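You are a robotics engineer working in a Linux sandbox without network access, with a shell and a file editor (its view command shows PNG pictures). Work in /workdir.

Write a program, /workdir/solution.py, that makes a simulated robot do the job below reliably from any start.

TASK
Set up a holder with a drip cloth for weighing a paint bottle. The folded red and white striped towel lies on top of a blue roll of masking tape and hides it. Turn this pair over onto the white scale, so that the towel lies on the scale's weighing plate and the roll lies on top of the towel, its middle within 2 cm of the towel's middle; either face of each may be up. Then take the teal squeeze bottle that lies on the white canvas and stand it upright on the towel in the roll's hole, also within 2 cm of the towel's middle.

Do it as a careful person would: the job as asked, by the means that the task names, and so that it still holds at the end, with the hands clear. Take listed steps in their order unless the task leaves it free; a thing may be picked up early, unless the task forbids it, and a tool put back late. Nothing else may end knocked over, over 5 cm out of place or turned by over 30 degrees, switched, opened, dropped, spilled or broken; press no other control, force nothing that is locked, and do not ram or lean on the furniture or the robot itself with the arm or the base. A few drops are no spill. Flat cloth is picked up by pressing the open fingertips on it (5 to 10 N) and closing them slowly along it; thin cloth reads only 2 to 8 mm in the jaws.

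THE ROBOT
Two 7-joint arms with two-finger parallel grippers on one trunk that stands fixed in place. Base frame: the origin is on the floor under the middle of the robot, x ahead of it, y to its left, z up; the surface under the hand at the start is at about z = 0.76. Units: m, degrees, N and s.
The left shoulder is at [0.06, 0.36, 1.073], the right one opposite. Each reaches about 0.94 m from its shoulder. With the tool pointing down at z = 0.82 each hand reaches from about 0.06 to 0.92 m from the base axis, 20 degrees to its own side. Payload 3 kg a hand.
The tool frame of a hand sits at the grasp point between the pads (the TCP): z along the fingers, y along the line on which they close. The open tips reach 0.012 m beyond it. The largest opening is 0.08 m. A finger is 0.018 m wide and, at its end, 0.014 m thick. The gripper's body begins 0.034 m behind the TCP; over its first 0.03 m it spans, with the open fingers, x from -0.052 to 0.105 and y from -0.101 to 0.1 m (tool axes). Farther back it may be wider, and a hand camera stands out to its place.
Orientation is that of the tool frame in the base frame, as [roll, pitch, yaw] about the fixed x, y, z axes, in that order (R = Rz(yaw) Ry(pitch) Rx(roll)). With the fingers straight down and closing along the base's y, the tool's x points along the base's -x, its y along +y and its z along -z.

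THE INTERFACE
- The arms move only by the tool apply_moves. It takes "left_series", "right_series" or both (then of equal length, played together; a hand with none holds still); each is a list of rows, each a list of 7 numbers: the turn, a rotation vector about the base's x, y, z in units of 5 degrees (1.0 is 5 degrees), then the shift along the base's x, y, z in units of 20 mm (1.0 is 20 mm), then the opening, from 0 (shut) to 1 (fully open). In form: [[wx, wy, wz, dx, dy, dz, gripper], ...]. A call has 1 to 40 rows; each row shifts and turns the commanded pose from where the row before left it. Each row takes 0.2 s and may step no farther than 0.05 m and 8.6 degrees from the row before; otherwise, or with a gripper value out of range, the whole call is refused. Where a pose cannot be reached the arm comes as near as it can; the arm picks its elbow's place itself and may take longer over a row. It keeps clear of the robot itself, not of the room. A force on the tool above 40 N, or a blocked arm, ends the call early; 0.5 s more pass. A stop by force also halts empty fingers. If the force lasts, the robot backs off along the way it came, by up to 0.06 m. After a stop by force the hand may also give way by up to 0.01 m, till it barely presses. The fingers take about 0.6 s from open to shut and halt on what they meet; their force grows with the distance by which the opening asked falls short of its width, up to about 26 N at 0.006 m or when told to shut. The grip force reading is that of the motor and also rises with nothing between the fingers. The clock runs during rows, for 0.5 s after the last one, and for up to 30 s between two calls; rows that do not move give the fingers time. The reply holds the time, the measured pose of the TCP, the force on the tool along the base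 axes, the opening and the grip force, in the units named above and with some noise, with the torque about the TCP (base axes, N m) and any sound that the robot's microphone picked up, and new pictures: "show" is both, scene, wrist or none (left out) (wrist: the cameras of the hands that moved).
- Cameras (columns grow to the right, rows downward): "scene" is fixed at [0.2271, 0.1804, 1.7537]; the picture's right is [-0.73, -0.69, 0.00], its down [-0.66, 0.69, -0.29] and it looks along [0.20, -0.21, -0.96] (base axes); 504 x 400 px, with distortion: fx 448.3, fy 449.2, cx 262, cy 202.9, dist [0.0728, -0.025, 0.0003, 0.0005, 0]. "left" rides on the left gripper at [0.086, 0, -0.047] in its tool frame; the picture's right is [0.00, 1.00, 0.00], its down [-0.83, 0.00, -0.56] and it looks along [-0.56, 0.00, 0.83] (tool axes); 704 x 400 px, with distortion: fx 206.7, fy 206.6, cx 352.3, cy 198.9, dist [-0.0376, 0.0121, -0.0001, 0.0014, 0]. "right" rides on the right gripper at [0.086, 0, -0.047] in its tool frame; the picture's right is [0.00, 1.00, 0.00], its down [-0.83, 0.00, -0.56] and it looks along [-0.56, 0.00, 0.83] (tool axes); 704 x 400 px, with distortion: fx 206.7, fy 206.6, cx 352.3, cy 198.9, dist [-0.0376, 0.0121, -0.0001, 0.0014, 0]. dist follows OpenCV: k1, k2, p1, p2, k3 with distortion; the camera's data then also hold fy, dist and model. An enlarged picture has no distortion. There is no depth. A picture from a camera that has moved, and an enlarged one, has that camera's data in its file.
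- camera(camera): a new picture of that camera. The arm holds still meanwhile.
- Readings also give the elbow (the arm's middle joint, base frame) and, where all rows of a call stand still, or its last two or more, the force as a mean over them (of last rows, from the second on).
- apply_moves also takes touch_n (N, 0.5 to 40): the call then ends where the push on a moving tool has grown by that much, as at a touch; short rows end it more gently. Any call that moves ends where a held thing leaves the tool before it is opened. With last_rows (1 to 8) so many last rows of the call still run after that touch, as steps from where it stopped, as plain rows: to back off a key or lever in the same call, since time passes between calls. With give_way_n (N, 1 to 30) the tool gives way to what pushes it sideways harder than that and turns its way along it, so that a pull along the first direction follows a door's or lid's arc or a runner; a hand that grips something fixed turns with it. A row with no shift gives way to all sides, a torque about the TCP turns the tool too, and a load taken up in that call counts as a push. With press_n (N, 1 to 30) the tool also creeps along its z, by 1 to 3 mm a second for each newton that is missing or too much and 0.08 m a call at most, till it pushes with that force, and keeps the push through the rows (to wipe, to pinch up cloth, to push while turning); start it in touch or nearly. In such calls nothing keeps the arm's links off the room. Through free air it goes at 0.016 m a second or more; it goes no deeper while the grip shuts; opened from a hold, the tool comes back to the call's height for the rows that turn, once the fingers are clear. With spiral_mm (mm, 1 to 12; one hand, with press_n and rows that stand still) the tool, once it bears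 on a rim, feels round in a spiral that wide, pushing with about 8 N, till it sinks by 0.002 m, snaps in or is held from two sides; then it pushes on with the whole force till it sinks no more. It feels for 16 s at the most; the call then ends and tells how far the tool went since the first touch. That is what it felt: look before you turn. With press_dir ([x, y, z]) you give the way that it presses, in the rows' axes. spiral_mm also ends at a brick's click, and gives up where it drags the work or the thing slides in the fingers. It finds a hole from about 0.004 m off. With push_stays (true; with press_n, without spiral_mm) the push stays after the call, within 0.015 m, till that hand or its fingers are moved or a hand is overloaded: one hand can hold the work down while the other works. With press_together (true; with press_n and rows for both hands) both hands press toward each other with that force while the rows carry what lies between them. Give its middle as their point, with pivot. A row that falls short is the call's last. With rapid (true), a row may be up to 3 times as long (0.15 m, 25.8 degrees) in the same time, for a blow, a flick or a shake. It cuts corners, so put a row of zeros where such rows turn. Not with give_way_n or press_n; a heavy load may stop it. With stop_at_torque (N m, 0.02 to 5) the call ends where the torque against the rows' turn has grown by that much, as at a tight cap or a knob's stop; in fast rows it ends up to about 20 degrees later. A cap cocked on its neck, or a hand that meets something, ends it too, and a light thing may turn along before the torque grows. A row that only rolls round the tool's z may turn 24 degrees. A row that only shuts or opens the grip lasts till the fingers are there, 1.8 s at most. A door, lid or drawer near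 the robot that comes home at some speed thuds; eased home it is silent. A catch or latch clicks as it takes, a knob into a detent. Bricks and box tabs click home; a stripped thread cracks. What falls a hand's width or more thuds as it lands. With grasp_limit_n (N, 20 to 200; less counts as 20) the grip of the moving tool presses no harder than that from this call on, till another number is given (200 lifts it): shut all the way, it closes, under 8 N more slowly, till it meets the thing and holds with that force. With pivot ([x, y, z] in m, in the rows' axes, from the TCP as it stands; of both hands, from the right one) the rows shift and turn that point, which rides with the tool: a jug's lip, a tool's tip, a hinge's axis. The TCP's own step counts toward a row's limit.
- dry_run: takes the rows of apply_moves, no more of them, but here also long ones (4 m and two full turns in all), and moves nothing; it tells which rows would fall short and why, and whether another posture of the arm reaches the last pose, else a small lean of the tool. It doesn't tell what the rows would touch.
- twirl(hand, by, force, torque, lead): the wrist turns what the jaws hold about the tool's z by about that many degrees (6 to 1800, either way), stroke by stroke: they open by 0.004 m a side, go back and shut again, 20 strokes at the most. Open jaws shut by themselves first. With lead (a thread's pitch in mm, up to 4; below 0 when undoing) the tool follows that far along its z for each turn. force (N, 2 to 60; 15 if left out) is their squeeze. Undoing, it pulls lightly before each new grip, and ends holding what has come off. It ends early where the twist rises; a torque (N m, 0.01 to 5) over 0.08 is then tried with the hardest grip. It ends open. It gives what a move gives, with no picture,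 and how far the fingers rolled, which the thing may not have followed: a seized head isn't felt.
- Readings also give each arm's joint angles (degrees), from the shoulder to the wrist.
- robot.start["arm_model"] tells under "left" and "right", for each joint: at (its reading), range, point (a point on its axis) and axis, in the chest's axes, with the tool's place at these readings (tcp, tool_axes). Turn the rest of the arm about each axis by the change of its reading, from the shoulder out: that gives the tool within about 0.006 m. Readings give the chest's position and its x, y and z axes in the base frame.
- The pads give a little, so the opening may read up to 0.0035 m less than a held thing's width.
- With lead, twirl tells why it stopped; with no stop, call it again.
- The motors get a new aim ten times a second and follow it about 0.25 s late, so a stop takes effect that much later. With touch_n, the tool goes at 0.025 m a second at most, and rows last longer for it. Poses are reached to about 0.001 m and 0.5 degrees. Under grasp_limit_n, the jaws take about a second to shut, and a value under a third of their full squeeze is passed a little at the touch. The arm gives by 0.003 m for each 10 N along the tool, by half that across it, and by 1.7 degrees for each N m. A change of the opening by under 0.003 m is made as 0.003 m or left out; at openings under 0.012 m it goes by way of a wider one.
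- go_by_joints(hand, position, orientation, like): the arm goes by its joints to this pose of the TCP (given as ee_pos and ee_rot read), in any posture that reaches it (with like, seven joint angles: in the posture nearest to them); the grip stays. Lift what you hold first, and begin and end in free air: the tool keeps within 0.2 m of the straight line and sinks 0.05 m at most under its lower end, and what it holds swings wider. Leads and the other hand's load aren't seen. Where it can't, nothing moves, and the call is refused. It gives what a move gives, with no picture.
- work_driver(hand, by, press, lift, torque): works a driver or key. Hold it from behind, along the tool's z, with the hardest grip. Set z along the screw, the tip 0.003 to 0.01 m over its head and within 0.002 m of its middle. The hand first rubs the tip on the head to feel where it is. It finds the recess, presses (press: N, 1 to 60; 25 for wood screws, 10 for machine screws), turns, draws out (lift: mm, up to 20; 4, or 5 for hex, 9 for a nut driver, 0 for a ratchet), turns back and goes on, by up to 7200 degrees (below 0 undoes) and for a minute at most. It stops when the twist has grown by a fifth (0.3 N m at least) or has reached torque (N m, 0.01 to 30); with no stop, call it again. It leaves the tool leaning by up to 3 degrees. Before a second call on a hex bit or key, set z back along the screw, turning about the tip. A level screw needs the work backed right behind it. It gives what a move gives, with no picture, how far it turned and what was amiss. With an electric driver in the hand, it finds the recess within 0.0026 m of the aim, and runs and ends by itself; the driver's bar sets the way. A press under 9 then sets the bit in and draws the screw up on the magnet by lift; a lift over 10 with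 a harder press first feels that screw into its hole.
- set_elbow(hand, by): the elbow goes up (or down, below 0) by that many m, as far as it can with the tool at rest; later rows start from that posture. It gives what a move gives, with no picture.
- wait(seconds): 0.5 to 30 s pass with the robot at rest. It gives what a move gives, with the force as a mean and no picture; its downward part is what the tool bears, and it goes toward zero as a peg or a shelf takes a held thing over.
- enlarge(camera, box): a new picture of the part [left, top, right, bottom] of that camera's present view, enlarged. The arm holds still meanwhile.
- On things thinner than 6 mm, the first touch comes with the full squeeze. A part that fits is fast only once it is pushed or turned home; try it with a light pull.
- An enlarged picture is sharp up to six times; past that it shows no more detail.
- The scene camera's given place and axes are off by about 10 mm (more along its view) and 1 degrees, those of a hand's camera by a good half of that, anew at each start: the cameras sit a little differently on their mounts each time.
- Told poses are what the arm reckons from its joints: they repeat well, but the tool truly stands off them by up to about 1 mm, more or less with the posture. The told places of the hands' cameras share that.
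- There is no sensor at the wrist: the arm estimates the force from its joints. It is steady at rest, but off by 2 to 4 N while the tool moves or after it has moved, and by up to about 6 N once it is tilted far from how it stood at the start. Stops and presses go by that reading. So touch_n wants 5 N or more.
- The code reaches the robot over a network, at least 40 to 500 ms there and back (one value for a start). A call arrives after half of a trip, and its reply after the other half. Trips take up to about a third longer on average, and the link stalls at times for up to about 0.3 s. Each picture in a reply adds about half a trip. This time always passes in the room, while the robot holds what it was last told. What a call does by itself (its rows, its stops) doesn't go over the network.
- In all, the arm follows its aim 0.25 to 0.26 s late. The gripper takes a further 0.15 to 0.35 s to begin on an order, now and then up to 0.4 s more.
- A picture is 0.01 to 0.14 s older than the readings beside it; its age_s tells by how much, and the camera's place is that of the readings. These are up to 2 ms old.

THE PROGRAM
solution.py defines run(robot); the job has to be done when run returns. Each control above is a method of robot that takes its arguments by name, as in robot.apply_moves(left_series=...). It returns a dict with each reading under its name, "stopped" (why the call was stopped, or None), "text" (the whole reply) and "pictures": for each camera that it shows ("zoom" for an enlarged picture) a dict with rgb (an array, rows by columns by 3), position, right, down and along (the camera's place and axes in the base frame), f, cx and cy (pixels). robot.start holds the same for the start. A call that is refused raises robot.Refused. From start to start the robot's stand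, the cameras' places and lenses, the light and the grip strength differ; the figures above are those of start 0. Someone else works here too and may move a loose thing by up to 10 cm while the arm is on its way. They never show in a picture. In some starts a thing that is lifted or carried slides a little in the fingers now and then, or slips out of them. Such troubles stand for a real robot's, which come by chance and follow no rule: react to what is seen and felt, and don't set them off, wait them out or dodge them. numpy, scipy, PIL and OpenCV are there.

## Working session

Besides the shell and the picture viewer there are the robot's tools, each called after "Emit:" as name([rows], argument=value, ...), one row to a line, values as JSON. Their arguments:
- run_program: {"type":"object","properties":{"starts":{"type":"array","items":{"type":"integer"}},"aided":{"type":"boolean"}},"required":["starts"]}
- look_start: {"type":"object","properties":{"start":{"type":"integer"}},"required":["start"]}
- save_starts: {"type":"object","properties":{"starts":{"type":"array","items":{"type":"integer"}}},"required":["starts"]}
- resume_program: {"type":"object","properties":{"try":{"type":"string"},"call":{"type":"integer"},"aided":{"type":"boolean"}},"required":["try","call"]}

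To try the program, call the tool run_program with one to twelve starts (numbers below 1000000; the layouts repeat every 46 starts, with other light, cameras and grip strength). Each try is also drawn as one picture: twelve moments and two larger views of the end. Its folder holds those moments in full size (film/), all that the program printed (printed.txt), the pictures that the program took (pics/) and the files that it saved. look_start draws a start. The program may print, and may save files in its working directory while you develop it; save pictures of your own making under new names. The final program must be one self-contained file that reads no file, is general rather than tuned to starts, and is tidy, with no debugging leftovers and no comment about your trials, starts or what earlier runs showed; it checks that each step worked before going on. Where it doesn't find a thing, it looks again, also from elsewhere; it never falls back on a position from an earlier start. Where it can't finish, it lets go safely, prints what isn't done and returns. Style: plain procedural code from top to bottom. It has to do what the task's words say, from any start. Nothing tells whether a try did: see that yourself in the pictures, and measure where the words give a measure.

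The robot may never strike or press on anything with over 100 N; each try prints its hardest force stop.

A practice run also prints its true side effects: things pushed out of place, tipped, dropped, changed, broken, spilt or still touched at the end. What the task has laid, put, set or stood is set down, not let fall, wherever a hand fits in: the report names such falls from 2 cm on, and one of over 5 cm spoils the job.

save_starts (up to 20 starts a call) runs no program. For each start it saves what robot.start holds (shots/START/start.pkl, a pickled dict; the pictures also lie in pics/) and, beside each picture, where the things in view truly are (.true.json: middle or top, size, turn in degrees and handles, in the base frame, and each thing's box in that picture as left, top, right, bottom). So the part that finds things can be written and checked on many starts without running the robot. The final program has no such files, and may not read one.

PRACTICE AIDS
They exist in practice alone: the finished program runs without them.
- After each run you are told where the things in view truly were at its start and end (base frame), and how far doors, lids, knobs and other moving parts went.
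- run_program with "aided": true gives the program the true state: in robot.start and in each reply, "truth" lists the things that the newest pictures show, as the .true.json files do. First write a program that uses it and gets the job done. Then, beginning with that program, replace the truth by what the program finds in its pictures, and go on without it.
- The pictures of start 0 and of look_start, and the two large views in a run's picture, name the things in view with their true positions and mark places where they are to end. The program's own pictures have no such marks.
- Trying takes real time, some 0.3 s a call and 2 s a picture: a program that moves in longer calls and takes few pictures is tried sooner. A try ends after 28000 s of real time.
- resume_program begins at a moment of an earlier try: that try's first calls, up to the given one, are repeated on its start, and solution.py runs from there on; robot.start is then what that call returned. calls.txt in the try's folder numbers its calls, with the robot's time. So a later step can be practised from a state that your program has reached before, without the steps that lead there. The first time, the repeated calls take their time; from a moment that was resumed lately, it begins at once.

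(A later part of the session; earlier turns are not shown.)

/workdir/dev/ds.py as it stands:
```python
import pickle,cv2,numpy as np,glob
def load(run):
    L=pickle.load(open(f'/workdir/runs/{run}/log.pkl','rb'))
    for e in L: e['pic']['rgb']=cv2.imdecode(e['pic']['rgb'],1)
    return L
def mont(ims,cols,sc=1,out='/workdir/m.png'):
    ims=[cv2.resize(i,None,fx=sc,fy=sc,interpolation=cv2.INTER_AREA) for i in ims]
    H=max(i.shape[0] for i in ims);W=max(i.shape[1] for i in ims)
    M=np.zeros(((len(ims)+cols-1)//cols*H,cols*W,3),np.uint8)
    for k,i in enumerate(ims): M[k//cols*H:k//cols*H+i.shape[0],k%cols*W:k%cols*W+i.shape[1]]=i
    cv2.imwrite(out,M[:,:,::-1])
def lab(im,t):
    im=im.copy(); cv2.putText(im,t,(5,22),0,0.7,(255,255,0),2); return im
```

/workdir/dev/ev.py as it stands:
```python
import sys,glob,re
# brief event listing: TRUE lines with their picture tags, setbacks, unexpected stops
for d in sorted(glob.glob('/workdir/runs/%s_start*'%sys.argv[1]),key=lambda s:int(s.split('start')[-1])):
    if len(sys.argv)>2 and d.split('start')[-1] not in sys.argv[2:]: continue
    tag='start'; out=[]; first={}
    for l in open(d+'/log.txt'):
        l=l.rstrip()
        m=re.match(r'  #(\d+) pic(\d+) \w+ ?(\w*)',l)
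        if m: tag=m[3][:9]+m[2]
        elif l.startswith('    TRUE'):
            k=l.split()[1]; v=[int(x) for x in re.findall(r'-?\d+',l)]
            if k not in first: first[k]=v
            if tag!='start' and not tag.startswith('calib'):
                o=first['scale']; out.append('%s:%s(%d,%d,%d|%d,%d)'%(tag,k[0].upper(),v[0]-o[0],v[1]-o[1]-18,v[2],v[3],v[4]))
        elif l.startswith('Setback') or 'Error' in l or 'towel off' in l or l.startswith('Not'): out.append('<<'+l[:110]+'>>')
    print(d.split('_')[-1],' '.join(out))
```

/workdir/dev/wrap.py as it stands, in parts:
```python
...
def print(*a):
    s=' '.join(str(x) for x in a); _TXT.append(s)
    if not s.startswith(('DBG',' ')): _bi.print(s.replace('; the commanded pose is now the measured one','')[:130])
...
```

Emit:
run_program(starts=[0,1,2,3,4,5,6,7], aided=true)

```text
start 0: the program ran to its end; ended at 229 s after 102 calls; force stops 0; side effects: none; picture: runs/031_start0/film.png
truly, at the start (base frame, m): folded tea towel middle [0.35, 0.15, 0.793], turned -90.0 degrees; white paint scale pan top [0.365, -0.102, 0.778], turned 0.0 degrees; teal paint bottle middle [0.774, 0.092, 0.87], turned -91.0 degrees; white paint scale middle [0.365, -0.12, 0.769], turned 0.0 degrees; white paint scale tare button middle [0.413, -0.199, 0.779], slid to -0.0 (shut 0.0, open 0.002); green paint bottle middle [0.773, -0.041, 0.87], turned -91.0 degrees; dark blue paint bottle middle [0.776, -0.091, 0.87], turned -92.0 degrees; cream paint bottle middle [0.774, 0.003, 0.87], turned -91.0 degrees; stand cup middle [0.738, 0.423, 0.786], turned -80.0 degrees; green paint bottle cap middle [0.83, -0.042, 0.87], turned -91.0 degrees; dark blue paint bottle cap middle [0.833,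 -0.092, 0.87], turned -92.0 degrees; cream paint bottle cap middle [0.831, 0.002, 0.87], turned -91.0 degrees; green paint bottle nozzle middle [0.848, -0.043, 0.87], turned to 0.0 degrees (shut 0.0, open 180.0); dark blue paint bottle nozzle middle [0.851, -0.093, 0.87], turned to 0.0 degrees (shut 0.0, open 180.0); cream paint bottle nozzle middle [0.85, 0.002, 0.87], turned to 0.0 degrees (shut 0.0, open 180.0); teal paint bottle cap middle [0.831, 0.091, 0.87], turned -91.0 degrees
truly, at the end (base frame, m): folded tea towel middle [0.366, -0.096, 0.786], turned -90.0 degrees; masking tape middle [0.366, -0.095, 0.807], turned -92.0 degrees; teal paint bottle middle [0.368, -0.096, 0.855], turned -121.0 degrees; teal paint bottle nozzle middle [0.368, -0.096, 0.931], turned to 0.0 degrees (shut 0.0, open 180.0); white paint scale tare button middle [0.413, -0.199, 0.779], slid to -0.0 (shut 0.0, open 0.002); teal paint bottle cap middle [0.368, -0.096, 0.912], turned -121.0 degrees; white paint scale middle [0.365, -0.12, 0.769], turned 0.0 degrees; paint cup middle [0.66, -0.575, 0.816], turned -70.0 degrees; cream paint bottle middle [0.774, 0.003, 0.87], turned -91.0 degrees; stand cup middle [0.737, -0.425, 0.786], turned -10.0 degrees; green paint bottle middle [0.773, -0.041, 0.87], turned -91.0 degrees
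truly, parts that move: white paint scale tare button slides from 0 (shut) to 2 (open) mm: -0 at the start, -0 to -0 on the way, -0 at the end; green paint bottle nozzle turns from 0 (shut) to 180 (open) degrees: 0 at the start, 0 to 0 on the way, 0 at the end; dark blue paint bottle nozzle turns from 0 (shut) to 180 (open) degrees: 0 at the start, 0 to 0 on the way, 0 at the end; cream paint bottle nozzle turns from 0 (shut) to 180 (open) degrees: 0 at the start, 0 to 0 on the way, 0 at the end; teal paint bottle nozzle turns from 0 (shut) to 180 (open) degrees: 0 at the start, 0 to 0 on the way, 0 at the end
INJ [['fetch_bottle', 1, 0.25]]
Setback: INJECTED
Done.

start 1: the program ran to its end; ended at 313 s after 132 calls; force stops 0; side effects: none; picture: runs/031_start1/film.png
truly, at the start (base frame, m): folded tea towel middle [0.4, 0.2, 0.793], turned -90.0 degrees; white paint scale pan top [0.415, -0.052, 0.778], turned 0.0 degrees; teal paint bottle middle [0.824, 0.142, 0.87], turned -91.0 degrees; white paint scale tare button middle [0.463, -0.149, 0.779], slid to -0.0 (shut 0.0, open 0.002); white paint scale middle [0.415, -0.07, 0.769], turned 0.0 degrees; dark blue paint bottle middle [0.826, -0.041, 0.87], turned -92.0 degrees; stand cup middle [0.788, 0.473, 0.786], turned -80.0 degrees; green paint bottle middle [0.823, 0.009, 0.87], turned -91.0 degrees; cream paint bottle middle [0.824, 0.053, 0.87], turned -91.0 degrees; dark blue paint bottle cap middle [0.883, -0.042, 0.87], turned -92.0 degrees; green paint bottle cap middle [0.88, 0.008, 0.87], turned -91.0 degrees; cream paint bottle cap middle [0.881, 0.052, 0.87], turned -91.0 degrees; dark blue paint bottle nozzle middle [0.901, -0.043, 0.87], turned to 0.0 degrees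 (shut 0.0, open 180.0); green paint bottle nozzle middle [0.898, 0.007, 0.87], turned to 0.0 degrees (shut 0.0, open 180.0)
truly, at the end (base frame, m): folded tea towel middle [0.417, -0.049, 0.786], turned -90.0 degrees; masking tape middle [0.417, -0.047, 0.807], turned -92.0 degrees; teal paint bottle middle [0.418, -0.048, 0.855], turned -140.0 degrees; teal paint bottle nozzle middle [0.418, -0.048, 0.931], turned to 0.0 degrees (shut 0.0, open 180.0); teal paint bottle cap middle [0.418, -0.048, 0.912], turned -140.0 degrees; white paint scale tare button middle [0.463, -0.149, 0.779], slid to -0.0 (shut 0.0, open 0.002); white paint scale middle [0.415, -0.07, 0.769], turned 0.0 degrees; paint cup middle [0.71, -0.525, 0.816], turned -70.0 degrees; cream paint bottle middle [0.824, 0.053, 0.87], turned -91.0 degrees
truly, parts that move: white paint scale tare button slides from 0 (shut) to 2 (open) mm: -0 at the start, -0 to -0 on the way, -0 at the end; dark blue paint bottle nozzle turns from 0 (shut) to 180 (open) degrees: 0 at the start, 0 to 0 on the way, 0 at the end; green paint bottle nozzle turns from 0 (shut) to 180 (open) degrees: 0 at the start, 0 to 0 on the way, 0 at the end; cream paint bottle nozzle turns from 0 (shut) to 180 (open) degrees: 0 at the start, 0 to 0 on the way, 0 at the end; teal paint bottle nozzle turns from 0 (shut) to 180 (open) degrees: 0 at the start, 0 to 0 on the way, 0 at the end
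INJ [['fetch_bottle', 1, 0.6]]
Setback: INJECTED
Setback: stopped in row 4 (left hand): the held thing left the tool
Done.

start 2: the program ran to its end; ended at 252 s after 102 calls; force stops 0; side effects: none; picture: runs/031_start2/film.png
truly, at the start (base frame, m): folded tea towel middle [0.45, 0.15, 0.793], turned -90.0 degrees; white paint scale pan top [0.465, -0.102, 0.778], turned 0.0 degrees; teal paint bottle middle [0.874, 0.092, 0.87], turned -91.0 degrees; white paint scale tare button middle [0.514, -0.199, 0.779], slid to -0.0 (shut 0.0, open 0.002); white paint scale middle [0.465, -0.12, 0.769], turned 0.0 degrees; dark blue paint bottle middle [0.876, -0.09, 0.87], turned -92.0 degrees; green paint bottle middle [0.873, -0.041, 0.87], turned -91.0 degrees; cream paint bottle middle [0.874, 0.003, 0.87], turned -91.0 degrees; stand cup middle [0.837, 0.423, 0.786], turned -80.0 degrees; dark blue paint bottle cap middle [0.933, -0.092, 0.87], turned -92.0 degrees; green paint bottle cap middle [0.93, -0.042, 0.87], turned -91.0 degrees; dark blue paint bottle nozzle middle [0.951, -0.093, 0.87], turned to 0.0 degrees (shut 0.0, open 180.0); cream paint bottle cap middle [0.931, 0.002, 0.87], turned -91.0 degrees; green paint bottle nozzle middle [0.948, -0.042, 0.87], turned to 0.0 degrees (shut 0.0, open 180.0); cream paint bottle nozzle middle [0.95, 0.002, 0.87], turned to 0.0 degrees (shut 0.0, open 180.0); canvas middle [0.95, 0.0, 0.83], turned -90.0 degrees
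truly, at the end (base frame, m): folded tea towel middle [0.466, -0.1, 0.786], turned -89.0 degrees; masking tape middle [0.465, -0.1, 0.807], turned -91.0 degrees; teal paint bottle middle [0.463, -0.1, 0.855], turned -120.0 degrees; teal paint bottle nozzle middle [0.463, -0.1, 0.931], turned to 0.0 degrees (shut 0.0, open 180.0); teal paint bottle cap middle [0.463, -0.1, 0.912], turned -120.0 degrees; white paint scale tare button middle [0.514, -0.199, 0.779], slid to -0.0 (shut 0.0, open 0.002); white paint scale middle [0.465, -0.12, 0.769], turned 0.0 degrees; paint cup middle [0.76, -0.575, 0.816], turned -70.0 degrees
truly, parts that move: white paint scale tare button slides from 0 (shut) to 2 (open) mm: -0 at the start, -0 to -0 on the way, -0 at the end; dark blue paint bottle nozzle turns from 0 (shut) to 180 (open) degrees: 0 at the start, 0 to 0 on the way, 0 at the end; green paint bottle nozzle turns from 0 (shut) to 180 (open) degrees: 0 at the start, 0 to 0 on the way, 0 at the end; cream paint bottle nozzle turns from 0 (shut) to 180 (open) degrees: 0 at the start, 0 to 0 on the way, 0 at the end; teal paint bottle nozzle turns from 0 (shut) to 180 (open) degrees: 0 at the start, 0 to 0 on the way, 0 at the end
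INJ [['fetch_bottle', 1, 0.99]]
Setback: INJECTED
Done.

start 3: the program ran to its end; ended at 241 s after 114 calls; force stops 0; side effects: none; picture: runs/031_start3/film.png
truly, at the start (base frame, m): folded tea towel middle [0.4, 0.1, 0.793], turned -90.0 degrees; white paint scale pan top [0.415, -0.152, 0.778], turned 0.0 degrees; teal paint bottle middle [0.824, 0.042, 0.87], turned -91.0 degrees; white paint scale tare button middle [0.463, -0.249, 0.779], slid to -0.0 (shut 0.0, open 0.002); dark blue paint bottle middle [0.826, -0.141, 0.87], turned -92.0 degrees; white paint scale middle [0.415, -0.17, 0.769], turned 0.0 degrees; green paint bottle middle [0.823, -0.091, 0.87], turned -91.0 degrees; cream paint bottle middle [0.824, -0.047, 0.87], turned -91.0 degrees; dark blue paint bottle cap middle [0.883, -0.142, 0.87], turned -92.0 degrees; green paint bottle cap middle [0.88, -0.092, 0.87], turned -91.0 degrees; dark blue paint bottle nozzle middle [0.901, -0.143, 0.87], turned to 0.0 degrees (shut 0.0, open 180.0); green paint bottle nozzle middle [0.898, -0.093, 0.87], turned to 0.0 degrees (shut 0.0, open 180.0); cream paint bottle cap middle [0.881, -0.048, 0.87], turned -91.0 degrees; stand cup middle [0.788, 0.373, 0.786], turned -80.0 degrees; cream paint bottle nozzle middle [0.899, -0.048, 0.87], turned to 0.0 degrees (shut 0.0, open 180.0); stand cup middle [0.787, -0.475, 0.786], turned -10.0 degrees
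truly, at the end (base frame, m): folded tea towel middle [0.419, -0.151, 0.786], turned -91.0 degrees; masking tape middle [0.416, -0.153, 0.807], turned -93.0 degrees; teal paint bottle middle [0.417, -0.154, 0.855], turned -100.0 degrees; teal paint bottle nozzle middle [0.417, -0.154, 0.931], turned to 0.0 degrees (shut 0.0, open 180.0); teal paint bottle cap middle [0.417, -0.154, 0.912], turned -100.0 degrees; white paint scale tare button middle [0.463, -0.249, 0.779], slid to -0.0 (shut 0.0, open 0.002); white paint scale middle [0.415, -0.17, 0.769], turned 0.0 degrees; paint cup middle [0.71, -0.625, 0.816], turned -70.0 degrees; stand cup middle [0.787, -0.475, 0.786], turned -10.0 degrees
truly, parts that move: white paint scale tare button slides from 0 (shut) to 2 (open) mm: -0 at the start, -0 to -0 on the way, -0 at the end; dark blue paint bottle nozzle turns from 0 (shut) to 180 (open) degrees: 0 at the start, 0 to 0 on the way, 0 at the end; green paint bottle nozzle turns from 0 (shut) to 180 (open) degrees: 0 at the start, 0 to 0 on the way, 0 at the end; cream paint bottle nozzle turns from 0 (shut) to 180 (open) degrees: 0 at the start, 0 to 0 on the way, 0 at the end; teal paint bottle nozzle turns from 0 (shut) to 180 (open) degrees: 0 at the start, 0 to 0 on the way, 0 at the end
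INJ [['stand_bottle', 1, 0.5]]
Setback: INJECTED
Done.

start 4: the program ran to its end; ended at 309 s after 134 calls; force stops 0; side effects: none; picture: runs/031_start4/film.png
truly, at the start (base frame, m): folded tea towel middle [0.4, 0.15, 0.793], turned -90.0 degrees; white paint scale pan top [0.415, -0.102, 0.778], turned 0.0 degrees; teal paint bottle middle [0.824, 0.092, 0.87], turned -91.0 degrees; white paint scale middle [0.415, -0.12, 0.769], turned 0.0 degrees; white paint scale tare button middle [0.463, -0.199, 0.779], slid to -0.0 (shut 0.0, open 0.002); stand cup middle [0.788, 0.423, 0.786], turned -80.0 degrees
truly, at the end (base frame, m): folded tea towel middle [0.417, -0.099, 0.786], turned -90.0 degrees; masking tape middle [0.417, -0.098, 0.807], turned -93.0 degrees; teal paint bottle middle [0.417, -0.097, 0.855], turned 180.0 degrees; teal paint bottle nozzle middle [0.417, -0.097, 0.931], turned to 0.0 degrees (shut 0.0, open 180.0); white paint scale tare button middle [0.463, -0.199, 0.779], slid to -0.0 (shut 0.0, open 0.002); teal paint bottle cap middle [0.417, -0.097, 0.912], turned 180.0 degrees; white paint scale middle [0.415, -0.12, 0.769], turned 0.0 degrees; paint cup middle [0.71, -0.575, 0.816], turned -70.0 degrees; stand cup middle [0.787, -0.425, 0.786], turned -10.0 degrees
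truly, parts that move: white paint scale tare button slides from 0 (shut) to 2 (open) mm: -0 at the start, -0 to -0 on the way, -0 at the end; teal paint bottle nozzle turns from 0 (shut) to 180 (open) degrees: 0 at the start, 0 to 0 on the way, 0 at the end; green paint bottle nozzle turns from 0 (shut) to 180 (open) degrees: 0 at the start, 0 to 0 on the way, 0 at the end; dark blue paint bottle nozzle turns from 0 (shut) to 180 (open) degrees: 0 at the start, 0 to 0 on the way, 0 at the end; cream paint bottle nozzle turns from 0 (shut) to 180 (open) degrees: 0 at the start, 0 to 0 on the way, 0 at the end
INJ [['stand_bottle', 1, 0.99]]
Setback: stopped in row 11 (left hand): the held thing left the tool
Setback: INJECTED
Done.

start 5: the program ran to its end; ended at 365 s after 157 calls; force stops 0; side effects: tea towel was dropped, not set down; folded tea towel was let fall 9 cm into its place; picture: runs/031_start5/film.png
truly, at the start (base frame, m): folded tea towel middle [0.35, 0.15, 0.793], turned -90.0 degrees; white paint scale pan top [0.365, -0.102, 0.778], turned 0.0 degrees; teal paint bottle middle [0.774, 0.092, 0.87], turned -91.0 degrees; dark blue paint bottle middle [0.776, -0.09, 0.87], turned -92.0 degrees; green paint bottle middle [0.773, -0.041, 0.87], turned -91.0 degrees; cream paint bottle middle [0.774, 0.003, 0.87], turned -91.0 degrees; dark blue paint bottle cap middle [0.833, -0.092, 0.87], turned -92.0 degrees; green paint bottle cap middle [0.83, -0.042, 0.87], turned -91.0 degrees; dark blue paint bottle nozzle middle [0.851, -0.093, 0.87], turned to 0.0 degrees (shut 0.0, open 180.0); green paint bottle nozzle middle [0.848, -0.042, 0.87], turned to 0.0 degrees (shut 0.0, open 180.0); cream paint bottle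 cap middle [0.831, 0.002, 0.87], turned -91.0 degrees; cream paint bottle nozzle middle [0.85, 0.002, 0.87], turned to 0.0 degrees (shut 0.0, open 180.0); canvas middle [0.85, 0.0, 0.83], turned -90.0 degrees; teal paint bottle cap middle [0.831, 0.091, 0.87], turned -91.0 degrees; teal paint bottle nozzle middle [0.849, 0.09, 0.87], turned to 0.0 degrees (shut 0.0, open 180.0); white paint scale tare button middle [0.414, -0.199, 0.779], slid to -0.0 (shut 0.0, open 0.002)
truly, at the end (base frame, m): folded tea towel middle [0.349, 0.034, 0.795], turned -92.0 degrees; white paint scale pan top [0.365, -0.102, 0.778], turned 0.0 degrees; masking tape middle [0.351, 0.149, 0.772], turned -90.0 degrees; teal paint bottle middle [0.774, 0.092, 0.87], turned -91.0 degrees; white paint scale tare button middle [0.414, -0.199, 0.779], slid to -0.0 (shut 0.0, open 0.002); white paint scale middle [0.365, -0.12, 0.769], turned 0.0 degrees; paint cup middle [0.66, -0.575, 0.816], turned -70.0 degrees; cream paint bottle middle [0.774, 0.003, 0.87], turned -91.0 degrees; stand cup middle [0.738, -0.425, 0.786], turned -10.0 degrees; teal paint bottle cap middle [0.831, 0.091, 0.87], turned -91.0 degrees; green paint bottle middle [0.773, -0.041, 0.87], turned -91.0 degrees; teal paint bottle nozzle middle [0.849, 0.09, 0.87], turned to 0.0 degrees (shut 0.0, open 180.0)
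truly, parts that move: dark blue paint bottle nozzle turns from 0 (shut) to 180 (open) degrees: 0 at the start, 0 to 0 on the way, 0 at the end; green paint bottle nozzle turns from 0 (shut) to 180 (open) degrees: 0 at the start, 0 to 0 on the way, 0 at the end; cream paint bottle nozzle turns from 0 (shut) to 180 (open) degrees: 0 at the start, 0 to 0 on the way, 0 at the end; teal paint bottle nozzle turns from 0 (shut) to 180 (open) degrees: 0 at the start, 0 to 0 on the way, 0 at the end; white paint scale tare button slides from 0 (shut) to 2 (open) mm: -0 at the start, -0 to -0 on the way, -0 at the end
INJ [['stand_bottle/hover', 0, 0.4]]
Setback: stopped in row 6 (left hand): the held thing left the tool
Setback: the towel is not in the fingers (gap 0 mm)
Setback: the towel is not in the fingers (gap 0 mm)
Setback: the towel is not in the fingers (gap 0 mm)
Setback: the towel is not in the fingers (gap 0 mm)
Setback: the towel is not in the fingers (gap 0 mm)
Setback: the towel is not in the fingers (gap 0 mm)
Setback: the towel is not in the fingers (gap 0 mm)
Setback: the towel is not in the fingers (gap 0 mm)
Setback: the towel is not in the fingers (gap 0 mm)
Setback: the towel is not in the fingers (gap 0 mm)
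Setback: the towel is not in the fingers (gap 0 mm)
Not done: the towel on the scale, the roll on the towel, the bottle in the roll

start 6: the program ran to its end; ended at 542 s after 309 calls; force stops 0; side effects: none; picture: runs/031_start6/film.png
truly, at the start (base frame, m): folded tea towel middle [0.4, 0.2, 0.793], turned -90.0 degrees; white paint scale pan top [0.415, -0.052, 0.778], turned 0.0 degrees; teal paint bottle middle [0.824, 0.142, 0.87], turned -91.0 degrees; white paint scale tare button middle [0.463, -0.149, 0.779], slid to -0.0 (shut 0.0, open 0.002); white paint scale middle [0.415, -0.07, 0.769], turned 0.0 degrees; stand cup middle [0.788, 0.473, 0.786], turned -80.0 degrees; dark blue paint bottle middle [0.826, -0.041, 0.87], turned -92.0 degrees; green paint bottle middle [0.823, 0.009, 0.87], turned -91.0 degrees; cream paint bottle middle [0.824, 0.053, 0.87], turned -91.0 degrees; dark blue paint bottle cap middle [0.883, -0.042, 0.87], turned -92.0 degrees; green paint bottle cap middle [0.88, 0.008, 0.87], turned -91.0 degrees
truly, at the end (base frame, m): folded tea towel middle [0.417, -0.047, 0.786], turned -90.0 degrees; white paint scale pan top [0.415, -0.052, 0.778], turned 0.0 degrees; masking tape middle [0.416, -0.048, 0.807], turned -93.0 degrees; teal paint bottle middle [0.461, 0.118, 0.782], turned 178.0 degrees; white paint scale tare button middle [0.463, -0.149, 0.779], slid to -0.0 (shut 0.0, open 0.002); white paint scale middle [0.415, -0.07, 0.769], turned 0.0 degrees; teal paint bottle nozzle middle [0.463, 0.193, 0.782], turned to 0.0 degrees (shut 0.0, open 180.0); teal paint bottle cap middle [0.463, 0.175, 0.782], turned 178.0 degrees; paint cup middle [0.71, -0.525, 0.816], turned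 -70.0 degrees; stand cup middle [0.787, -0.375, 0.786], turned -10.0 degrees; cream paint bottle middle [0.824, 0.053, 0.87], turned -91.0 degrees
truly, parts that move: white paint scale tare button slides from 0 (shut) to 2 (open) mm: -0 at the start, -0 to -0 on the way, -0 at the end; cream paint bottle nozzle turns from 0 (shut) to 180 (open) degrees: 0 at the start, 0 to 0 on the way, 0 at the end; green paint bottle nozzle turns from 0 (shut) to 180 (open) degrees: 0 at the start, 0 to 0 on the way, 0 at the end; dark blue paint bottle nozzle turns from 0 (shut) to 180 (open) degrees: 0 at the start, 0 to 0 on the way, 0 at the end; teal paint bottle nozzle turns from 0 (shut) to 180 (open) degrees: 0 at the start, 0 to 0 on the way, 0 at the end
INJ [['stand_bottle/hover', 0, 0.7]]
Setback: INJECTED
Setback: the teal bottle is not to be seen
Setback: the teal bottle is not to be seen
Setback: the teal bottle is not to be seen
Setback: the teal bottle is not to be seen
Setback: the teal bottle is not to be seen
Setback: the teal bottle is not to be seen
Setback: the teal bottle is not to be seen
Setback: the teal bottle is not to be seen
Setback: the teal bottle is not to be seen
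Not done: the bottle in the roll

start 7: the program ran to its end; ended at 436 s after 285 calls; force stops 0; side effects: none; picture: runs/031_start7/film.png
truly, at the start (base frame, m): folded tea towel middle [0.45, 0.15, 0.793], turned -90.0 degrees; white paint scale pan top [0.465, -0.102, 0.778], turned 0.0 degrees; teal paint bottle middle [0.874, 0.092, 0.87], turned -91.0 degrees; white paint scale middle [0.465, -0.12, 0.769], turned 0.0 degrees; white paint scale tare button middle [0.513, -0.199, 0.779], slid to -0.0 (shut 0.0, open 0.002); green paint bottle middle [0.873, -0.041, 0.87], turned -91.0 degrees; stand cup middle [0.838, 0.423, 0.786], turned -80.0 degrees; dark blue paint bottle middle [0.876, -0.091, 0.87], turned -92.0 degrees; cream paint bottle middle [0.874, 0.003, 0.87], turned -91.0 degrees
truly, at the end (base frame, m): folded tea towel middle [0.466, -0.099, 0.786], turned -90.0 degrees; masking tape middle [0.466, -0.1, 0.807], turned -93.0 degrees; teal paint bottle middle [0.474, -0.09, 0.855], turned -94.0 degrees; white paint scale tare button middle [0.513, -0.199, 0.779], slid to -0.0 (shut 0.0, open 0.002); teal paint bottle nozzle middle [0.474, -0.09, 0.931], turned to 0.0 degrees (shut 0.0, open 180.0); teal paint bottle cap middle [0.474, -0.09, 0.912], turned -94.0 degrees; white paint scale middle [0.465, -0.12, 0.769], turned 0.0 degrees; paint cup middle [0.76, -0.575, 0.816], turned -70.0 degrees; stand cup middle [0.837, -0.425, 0.786], turned -10.0 degrees
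truly, parts that move: white paint scale tare button slides from 0 (shut) to 2 (open) mm: -0 at the start, -0 to -0 on the way, -0 at the end; green paint bottle nozzle turns from 0 (shut) to 180 (open) degrees: 0 at the start, 0 to 0 on the way, 0 at the end; dark blue paint bottle nozzle turns from 0 (shut) to 180 (open) degrees: 0 at the start, 0 to 0 on the way, 0 at the end; teal paint bottle nozzle turns from 0 (shut) to 180 (open) degrees: 0 at the start, 0 to 0 on the way, 0 at the end; cream paint bottle nozzle turns from 0 (shut) to 180 (open) degrees: 0 at the start, 0 to 0 on the way, 0 at the end
INJ [['stand_bottle/hover', 0, 0.99]]
Setback: INJECTED
Setback: the bottle is no longer where it was
Setback: the bottle is out of reach
Setback: the bottle is out of reach
Setback: the bottle is out of reach
Setback: the bottle is out of reach
Setback: the bottle is out of reach
Setback: the bottle is out of reach
Setback: the bottle is out of reach
Setback: the bottle is out of reach
Not done: the bottle in the roll
```

```bash
cd /workdir/dev; python3 ev.py 031 | sed 's/; the commanded[^>]*//g' | cut -c1-900; grep -n "DBG edge" ../runs/031_start5/log.txt | head -8; sed -n '/INJECTED/,$p' ../runs/031_start7/log.txt | cut -c1-200 | head -50 | grep -v "look_down"; python3 - <<'E'
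from ds import *
a=load('031_start5'); b=load('031_start6'); c=load('031_start7')
for L in (a,b,c): print([(k,e['tag'][:12]) for k,e in enumerate(L)][:30])
E
```

```text
start0 lay_towel6:T(1,-58,878|-91,75) inspect_s7:T(1,6,786|-90,0) set_roll10:R(1,7,844|-92,0) inspect_s11:R(1,7,807|-92,0) <<Setback: INJECTED>> inspect_s15:B(376,204,870|-106,90) stand_bot19:B(111,234,782|-90,90) stand_bot20:B(4,7,910|-121,1) inspect_s22:B(3,6,855|-121,0)
start1 lay_towel6:T(3,-59,877|-91,75) inspect_s7:T(2,3,786|-90,0) set_roll10:R(1,5,844|-92,0) inspect_s11:R(2,5,807|-92,0) <<Setback: INJECTED>> inspect_s15:B(261,214,809|-91,59) stand_bot19:B(89,233,782|90,90) <<Setback: stopped in row 4 (left hand): the held thing left the tool>> inspect_s20:B(95,227,782|92,90) stand_bot24:B(111,232,782|-90,90) stand_bot25:B(3,5,904|-140,0) inspect_s27:B(3,4,855|-140,0)
start2 lay_towel6:T(3,-61,877|-92,74) inspect_s7:T(1,2,786|-89,0) set_roll10:R(0,1,843|-91,0) inspect_s11:R(0,2,807|-91,0) <<Setback: INJECTED>> inspect_s15:B(138,231,782|-91,90) stand_bot19:B(111,232,782|-90,90) stand_bot20:B(1,2,909|-120,0) inspect_s22:B(-2,2,855|-120,0)
start3 lay_towel6:T(4,-66,877|-91,75) inspect_s7:T(4,1,786|-91,0) set_roll10:R(1,-1,845|-93,1) inspect_s11:R(1,-1,807|-93,0) stand_bot15:B(111,227,782|-90,90) <<Setback: INJECTED>> inspect_s16:B(148,223,782|-94,90) stand_bot20:B(111,227,782|-90,90) stand_bot21:B(1,-1,909|-100,1) inspect_s23:B(2,-2,855|-100,0)
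start4 lay_towel6:T(2,-61,876|-92,75) inspect_s7:T(2,3,786|-90,0) set_roll10:R(2,4,843|-93,1) inspect_s11:R(2,4,807|-93,0) <<Setback: stopped in row 11 (left hand): the held thing left the tool>> inspect_s15:B(172,229,782|-88,90) stand_bot19:B(115,231,782|-90,90) <<Setback: INJECTED>> inspect_s20:B(217,234,782|-89,90) stand_bot24:B(113,232,782|-90,90) stand_bot25:B(5,5,910|180,1) inspect_s27:B(2,5,855|180,0)
start5 <<Setback: stopped in row 6 (left hand): the held thing left the tool>> inspect_s6:T(-17,142,791|-89,61) <<Setback: the towel is not in the fingers (gap 0 mm)>> inspect_s9:T(-16,136,795|-92,69) <<Setback: the towel is not in the fingers (gap 0 mm)>> <<Setback: the towel is not in the fingers (gap 0 mm)>> <<Setback: the towel is not in the fingers (gap 0 mm)>> <<Setback: the towel is not in the fingers (gap 0 mm)>> <<Setback: the towel is not in the fingers (gap 0 mm)>> <<Setback: the towel is not in the fingers (gap 0 mm)>> <<Setback: the towel is not in the fingers (gap 0 mm)>> <<Setback: the towel is not in the fingers (gap 0 mm)>> <<Setback: the towel is not in the fingers (gap 0 mm)>> <<Setback: the towel is not in the fingers (gap 0 mm)>> <<Not done: the towel on the scale, the roll on the towel, the bottle in the roll>>
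start6 lay_towel6:T(4,-60,878|-89,75) inspect_s7:T(2,5,786|-90,0) set_roll10:R(1,5,843|-92,0) inspect_s11:R(1,4,807|-92,0) stand_bot15:B(109,230,782|-90,90) <<Setback: INJECTED>> inspect_s16:B(46,170,782|178,90) <<Setback: the teal bottle is not to be seen>> <<Setback: the teal bottle is not to be seen>> <<Setback: the teal bottle is not to be seen>> <<Setback: the teal bottle is not to be seen>> <<Setback: the teal bottle is not to be seen>> <<Setback: the teal bottle is not to be seen>> <<Setback: the teal bottle is not to be seen>> <<Setback: the teal bottle is not to be seen>> <<Setback: the teal bottle is not to be seen>> <<Not done: the bottle in the roll>>
start7 lay_towel6:T(0,-61,878|-92,75) inspect_s7:T(1,3,786|-90,0) inspect_s7:R(-15,246,772|-90,0) set_roll10:R(1,2,843|-93,0) inspect_s11:R(1,2,807|-93,0) stand_bot15:B(108,229,782|-90,90) <<Setback: INJECTED>> inspect_s16:B(9,12,855|-94,0) <<Setback: the bottle is no longer where it was>> <<Setback: the bottle is out of reach>> <<Setback: the bottle is out of reach>> <<Setback: the bottle is out of reach>> <<Setback: the bottle is out of reach>> <<Setback: the bottle is out of reach>> <<Setback: the bottle is out of reach>> <<Setback: the bottle is out of reach>> <<Setback: the bottle is out of reach>> <<Not done: the bottle in the roll>>
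19:DBG edge 1.2036103688261264 0.0 True [0.3465 0.2283 0.7929] [0.3482 0.1496 0.7929] 0.0007776923463287232
38:DBG edge -77.47119140625 -0.025 False [0.3999 0.0874 0.795 ] [0.3456 0.0497 0.795 ] 0.04211946103278631
55:DBG edge -90.0 -0.05 False [0.428 0.092 0.795] [0.348 0.042 0.795] 0.04292204365545258
71:DBG edge -90.0 -0.05 False [0.428 0.092 0.795] [0.348 0.042 0.795] 0.04315438910116035
87:DBG edge -90.0 -0.05 False [0.428 0.092 0.795] [0.348 0.042 0.795] 0.0425917171431244
103:DBG edge -90.0 -0.05 False [0.424 0.092 0.795] [0.346 0.042 0.795] 0.042763806547690124
119:DBG edge -90.0 -0.05 False [0.428 0.092 0.795] [0.348 0.042 0.795] 0.042970910739019035
135:DBG edge -90.0 -0.05 False [0.428 0.092 0.795] [0.348 0.042 0.795] 0.04261715812067374
  #68 t154 l stand_bottle/hover [466 -99 925] F [-1  2  1] g22.8 INJECTED q [27,22,32,129,-121,59,-35]
Setback: INJECTED
  #69 t156 l let_go/set_fingers [466 -99 925] F [-1  2  1] g22.8  q [27,22,32,129,-121,59,-35]
  #70 t157 l let_go/feel_down [466 -99 925] F [0 2 1] g22.8 row 2  force on the tool changed by as much as was q [27,22,32,129,-121,59,-35]
  #71 t159 l let_go/set_fingers [466 -99 925] F [0 2 1] g47.7  q [27,22,32,129,-121,59,-35]
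  #72 t161 l let_go/withdraw [420 -91 952] F [1 0 1] g47.7  q [28,14,34,135,-114,59,-36]
  #73 t164 l let_go/withdraw [ 500  201 1130] F [-2  1  3] g47.7  q [18,-29,-1,149,-146,12,-32]
  #74 t168 l let_go/withdraw/by_joints [ 500  200 1130] F [-1  3  2] g47.7  q [18,-16,2,127,1,69,19]
    TRUE bottle [474 -90 855 -94   0]
DBG scale [ 0.4648 -0.1026  0.778 ] -0.5 towel [ 0.4654 -0.1005  0.7847] 0.0005565443416897011 roll (array([ 0.4657, -0.1008,  0.8051]), 0.0002175753699224223)
  #77 t174 l find_bottle [ 522  -82 1080] F [-1  2  6] g79.8  q [31,30,11,73,11,96,41]
  #78 t180 l find_bottle/by_joints [ 700  100 1080] F [-3  1  2] g79.8  q [54,14,-33,116,-26,17,-134]
DBG found (array([ 0.4485, -0.1056,  0.785 ]), array([0.6351, 0.0508, 0.7707]), 0.0032697050817953603)
  #84 t190 l fetch_bottle/grip_bottle [ 368 -112  845] F [0 1 3] g67.8  q [90,32,-18,125,-87,59,-26]
  #85 t193 l fetch_bottle/grip_bottle [ 366 -112  805] F [-1  0  3] g67.8  q [89,38,-16,122,-87,58,-24]
  #86 pic19 left fetch_bottle/grip_bottle
DBG close None
Setback: the bottle is no longer where it was
  #87 t195 l let_go/set_fingers [ 366 -112  805] F [-1  0  3] g67.8  q [89,38,-16,122,-87,58,-24]
  #88 t197 l let_go/withdraw [ 319 -117  833] F [2 2 2] g67.8  q [92,32,-14,126,-83,62,-26]
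  #89 t201 l let_go/withdraw [ 500  200 1131] F [-1  1  1] g67.8  q [68,-42,-39,156,-114,50,-70]
  #90 t204 l let_go/withdraw/by_joints [ 500  200 1130] F [-1  3  3] g67.8  q [20,-16,0,127,0,69,20]
DBG scale [ 0.4648 -0.1026  0.778 ] -0.5 towel [ 0.4656 -0.1001  0.7849] 0.0005338043788220852 roll (array([ 0.4659, -0.1006,  0.8055]), 0.0002600586418587743)
  #93 t211 l find_bottle [ 522  -81 1080] F [-2  3  4] g79.8  q [31,30,11,73,10,96,40]
  #94 t216 l find_bottle/by_joints [ 700  100 1080] F [-1 -2 -1] g79.8  q [53,14,-32,116,-26,18,-134]
DBG found (array([ 0.7647, -0.4598,  0.8583]), array([ 0.1252, -0.872 , -0.4732]), 0.002277228111966548)
  #99 dry left hand would fall short: row 4, 5, 6, 7, 8, 9, 10, 11, 12, 13 (row 4: the arm is stretched; short by 0.032 m and 14.0 degrees; no clear posture rea
  #100 dry left hand would fall short: row 4, 5, 6, 7, 8, 9, 10, 11, 12, 13 (row 4: the arm is stretched; short by 0.032 m and 14.0 degrees; no clear posture rea
  #101 dry left hand would fall short: row 4, 5, 6, 7, 8, 9, 10, 11, 12, 13 (row 4: the arm is stretched; short by 0.032 m and 14.0 degrees; no clear posture rea
  #102 dry left hand would fall short: row 4, 5, 6, 7, 8, 9, 10, 11, 12, 13 (row 4: the arm is stretched; short by 0.032 m and 14.0 degrees; no clear posture rea
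  #103 dry left hand would fall short: row 4, 5, 6, 7, 8, 9, 10, 11, 12, 13 (row 4: the arm is stretched; short by 0.032 m and 14.0 degrees; no clear posture rea
  #104 dry left hand would fall short: row 4, 5, 6, 7, 8, 9, 10, 11, 12, 13 (row 4: the arm is stretched; short by 0.032 m and 14.0 degrees; no clear posture rea
  #105 dry left hand would fall short: row 4, 5, 6, 7, 8, 9, 10, 11, 12, 13 (row 4: the arm is stretched; short by 0.032 m and 14.0 degrees; no clear posture rea
  #106 dry left hand would fall short: row 4, 5, 6, 7, 8, 9, 10, 11, 12, 13 (row 4: the arm is stretched; short by 0.032 m and 14.0 degrees; no clear posture rea
  #107 dry left hand would fall short: row 4, 5, 6, 7, 8, 9, 10, 11, 12, 13 (row 4: the arm is stretched; short by 0.033 m and 14.0 degrees; no clear posture rea
  #108 dry left hand would fall short: row 4, 5, 6, 7, 8, 9, 10, 11, 12, 13 (row 4: the arm is stretched; short by 0.033 m and 14.0 degrees; no clear posture rea
  #109 dry left hand would fall short: row 4, 5, 6, 7, 8, 9, 10, 11, 12, 13 (row 4: the arm is stretched; short by 0.033 m and 14.0 degrees; no clear posture rea
  #110 dry left hand would fall short: row 4, 5, 6, 7, 8, 9, 10, 11, 12, 13 (row 4: the arm is stretched; short by 0.033 m and 14.0 degrees; no clear posture rea
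[(0, 'calibrate'), (1, 'calibrate'), (2, 'search/look_'), (3, 'inspect_scal'), (4, 'scoop_towel/'), (5, 'scoop_towel'), (6, 'inspect_scal'), (7, 'scoop_towel/'), (8, 'scoop_towel'), (9, 'inspect_scal'), (10, 'scoop_towel/'), (11, 'scoop_towel'), (12, 'inspect_scal'), (13, 'scoop_towel/'), (14, 'scoop_towel'), (15, 'inspect_scal'), (16, 'scoop_towel/'), (17, 'scoop_towel'), (18, 'inspect_scal'), (19, 'scoop_towel/'), (20, 'scoop_towel'), (21, 'inspect_scal'), (22, 'scoop_towel/'), (23, 'scoop_towel'), (24, 'inspect_scal'), (25, 'scoop_towel/'), (26, 'scoop_towel'), (27, 'inspect_scal'), (28, 'scoop_towel/'), (29, 'scoop_towel')]
[(0, 'calibrate'), (1, 'calibrate'), (2, 'search/look_'), (3, 'inspect_scal'), (4, 'scoop_towel/'), (5, 'scoop_towel'), (6, 'lay_towel/ho'), (7, 'inspect_scal'), (8, 'pick_roll/lo'), (9, 'pick_roll'), (10, 'set_roll/hov'), (11, 'inspect_scal'), (12, 'find_bottle/'), (13, 'find_bottle/'), (14, 'fetch_bottle'), (15, 'stand_bottle'), (16, 'inspect_scal'), (17, 'find_bottle/'), (18, 'find_bottle/'), (19, 'find_bottle/'), (20, 'find_bottle/'), (21, 'find_bottle/'), (22, 'find_bottle/'), (23, 'find_bottle/'), (24, 'find_bottle/'), (25, 'inspect_scal'), (26, 'find_bottle/'), (27, 'find_bottle/'), (28, 'find_bottle/'), (29, 'find_bottle/')]
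[(0, 'calibrate'), (1, 'calibrate'), (2, 'search/look_'), (3, 'inspect_scal'), (4, 'scoop_towel/'), (5, 'scoop_towel'), (6, 'lay_towel/ho'), (7, 'inspect_scal'), (8, 'pick_roll/lo'), (9, 'pick_roll'), (10, 'set_roll/hov'), (11, 'inspect_scal'), (12, 'find_bottle/'), (13, 'find_bottle/'), (14, 'fetch_bottle'), (15, 'stand_bottle'), (16, 'inspect_scal'), (17, 'find_bottle/'), (18, 'find_bottle/'), (19, 'fetch_bottle'), (20, 'inspect_scal'), (21, 'find_bottle/'), (22, 'find_bottle/'), (23, 'inspect_scal'), (24, 'find_bottle/'), (25, 'find_bottle/'), (26, 'inspect_scal'), (27, 'find_bottle/'), (28, 'find_bottle/'), (29, 'inspect_scal')]
```

```bash
cd /workdir/dev; python3 - <<'E'
from ds import *
a=load('031_start5'); b=load('031_start6'); c=load('031_start7')
ims=[lab(a[i]['pic']['rgb'],'5:%d'%i) for i in (7,8,10,11)]+[lab(b[i]['pic']['rgb'],'6:%d'%i) for i in (17,19,20)]+[lab(c[i]['pic']['rgb'],'7:%d'%i) for i in (17,21)]
mont(ims,3,0.75)
E
sed -n 20,54p ../runs/031_start5/log.txt | cut -c1-150
```

```text
  #13 t20 l scoop_towel [346 234 890] F [ 1 -1  3] g80.0  q [17,-15,-11,170,74,46,-56]
  #14 pic5 left scoop_towel
DBG via (array([ 0.0026, -0.0021, -0.0008]), 0.0036888693034192307)
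  #15 t25 l scoop_towel [348 198 810] F [ 0 -1  4] g80.0  q [22,7,-7,162,96,46,-75]
  #16 t28 l scoop_towel/set_fingers [348 198 811] F [-1 -2  7] g19.5  q [21,7,-7,162,96,46,-75]
  #17 t31 l scoop_towel [348 169 944] F [ 1 -1  2] g16.6  q [22,-24,-2,169,75,44,-41]
  #18 t33 l lay_towel/hover [352  62 944] F [1 0 2] g0.0 row 6  held thing left the tool; the commanded pos q [32,-13,7,159,93,36,-41]
Setback: stopped in row 6 (left hand): the held thing left the tool; the commanded pose is now the measured one
  #19 t34 l let_go/set_fingers [353  62 944] F [ 2 -1  2] g0.0  q [32,-13,7,159,94,36,-42]
  #20 t36 l let_go/withdraw [352  98 988] F [ 2 -2  4] g0.0  q [28,-25,4,164,79,40,-30]
  #21 t38 l let_go/withdraw [ 500  201 1130] F [ 0 -2  3] g0.0  q [16,-19,-10,137,50,65,-17]
  #22 t40 l let_go/withdraw/by_joints [ 500  200 1130] F [-2  0  2] g0.0  q [18,-16,2,127,0,69,20]
  #23 t45 l inspect_scale/look_down [420 -80 999] F [ 0 -1  1] g80.0  q [31,18,16,104,14,76,41]
  #24 pic6 left inspect_scale/look_down
    TRUE towel [348  40 791 -89  61]
DBG scale [ 0.3625 -0.1003  0.778 ] 1.5 towel [0.343  0.0501 0.7865] 0.03418698699663711 roll (array([0.3481, 0.1497, 0.7739]), 0.0013472005461410135)
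  #25 t48 l scoop_towel/look_closely/look_down [401  50 918] F [-1  0  2] g80.0  q [25,9,12,129,14,62,28]
  #26 pic7 left scoop_towel/look_closely/look_down
DBG edge -77.47119140625 -0.025 False [0.3999 0.0874 0.795 ] [0.3456 0.0497 0.795 ] 0.04211946103278631
  #27 t52 l scoop_towel [405  89 890] F [-1  0  0] g80.0  q [14,20,13,123,24,78,-64]
  #28 pic8 left scoop_towel
DBG via (array([ 0.0107, -0.0092,  0.    ]), 0.025262702904429248)
  #29 t57 l scoop_towel [370  80 810] F [-2 -2  2] g80.0  q [16,27,15,128,26,65,-66]
  #30 t60 l scoop_towel/set_fingers [370  80 810] F [-2 -2  2] g0.0  q [16,27,15,128,26,65,-66]
Setback: the towel is not in the fingers (gap 0 mm)
  #31 t62 l let_go/set_fingers [370  80 810] F [-2 -2  2] g0.0  q [16,27,15,128,26,65,-66]
  #32 t64 l let_go/withdraw [407  89 854] F [ 0 -1  0] g0.0  q [14,24,14,123,24,73,-65]
  #33 t67 l let_go/withdraw [ 500  200 1130] F [-1  0 -1] g0.0  q [3,12,8,96,18,115,-64]
  #34 t69 l let_go/withdraw/by_joints [ 500  201 1130] F [-1  0  1] g0.0  q [19,-16,1,127,0,69,20]
  #35 t74 l inspect_scale/look_down [421 -81 999] F [ 0 -2  0] g80.0  q [32,19,15,104,14,76,41]
  #36 pic9 left inspect_scale/look_down
    TRUE towel [349  34 795 -92  69]
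DBG scale [ 0.3625 -0.1003  0.778 ] 1.5 towel [0.344  0.046  0.7865] 0.03716174511530029 roll (array([0.348 , 0.1492, 0.7743]), 0.0007352132954644711)
  #37 t76 l scoop_towel/look_closely/look_down [402  46 918] F [ 0 -2  1] g80.0  q [26,10,12,129,14,63,29]
  #38 pic10 left scoop_towel/look_closely/look_down
```

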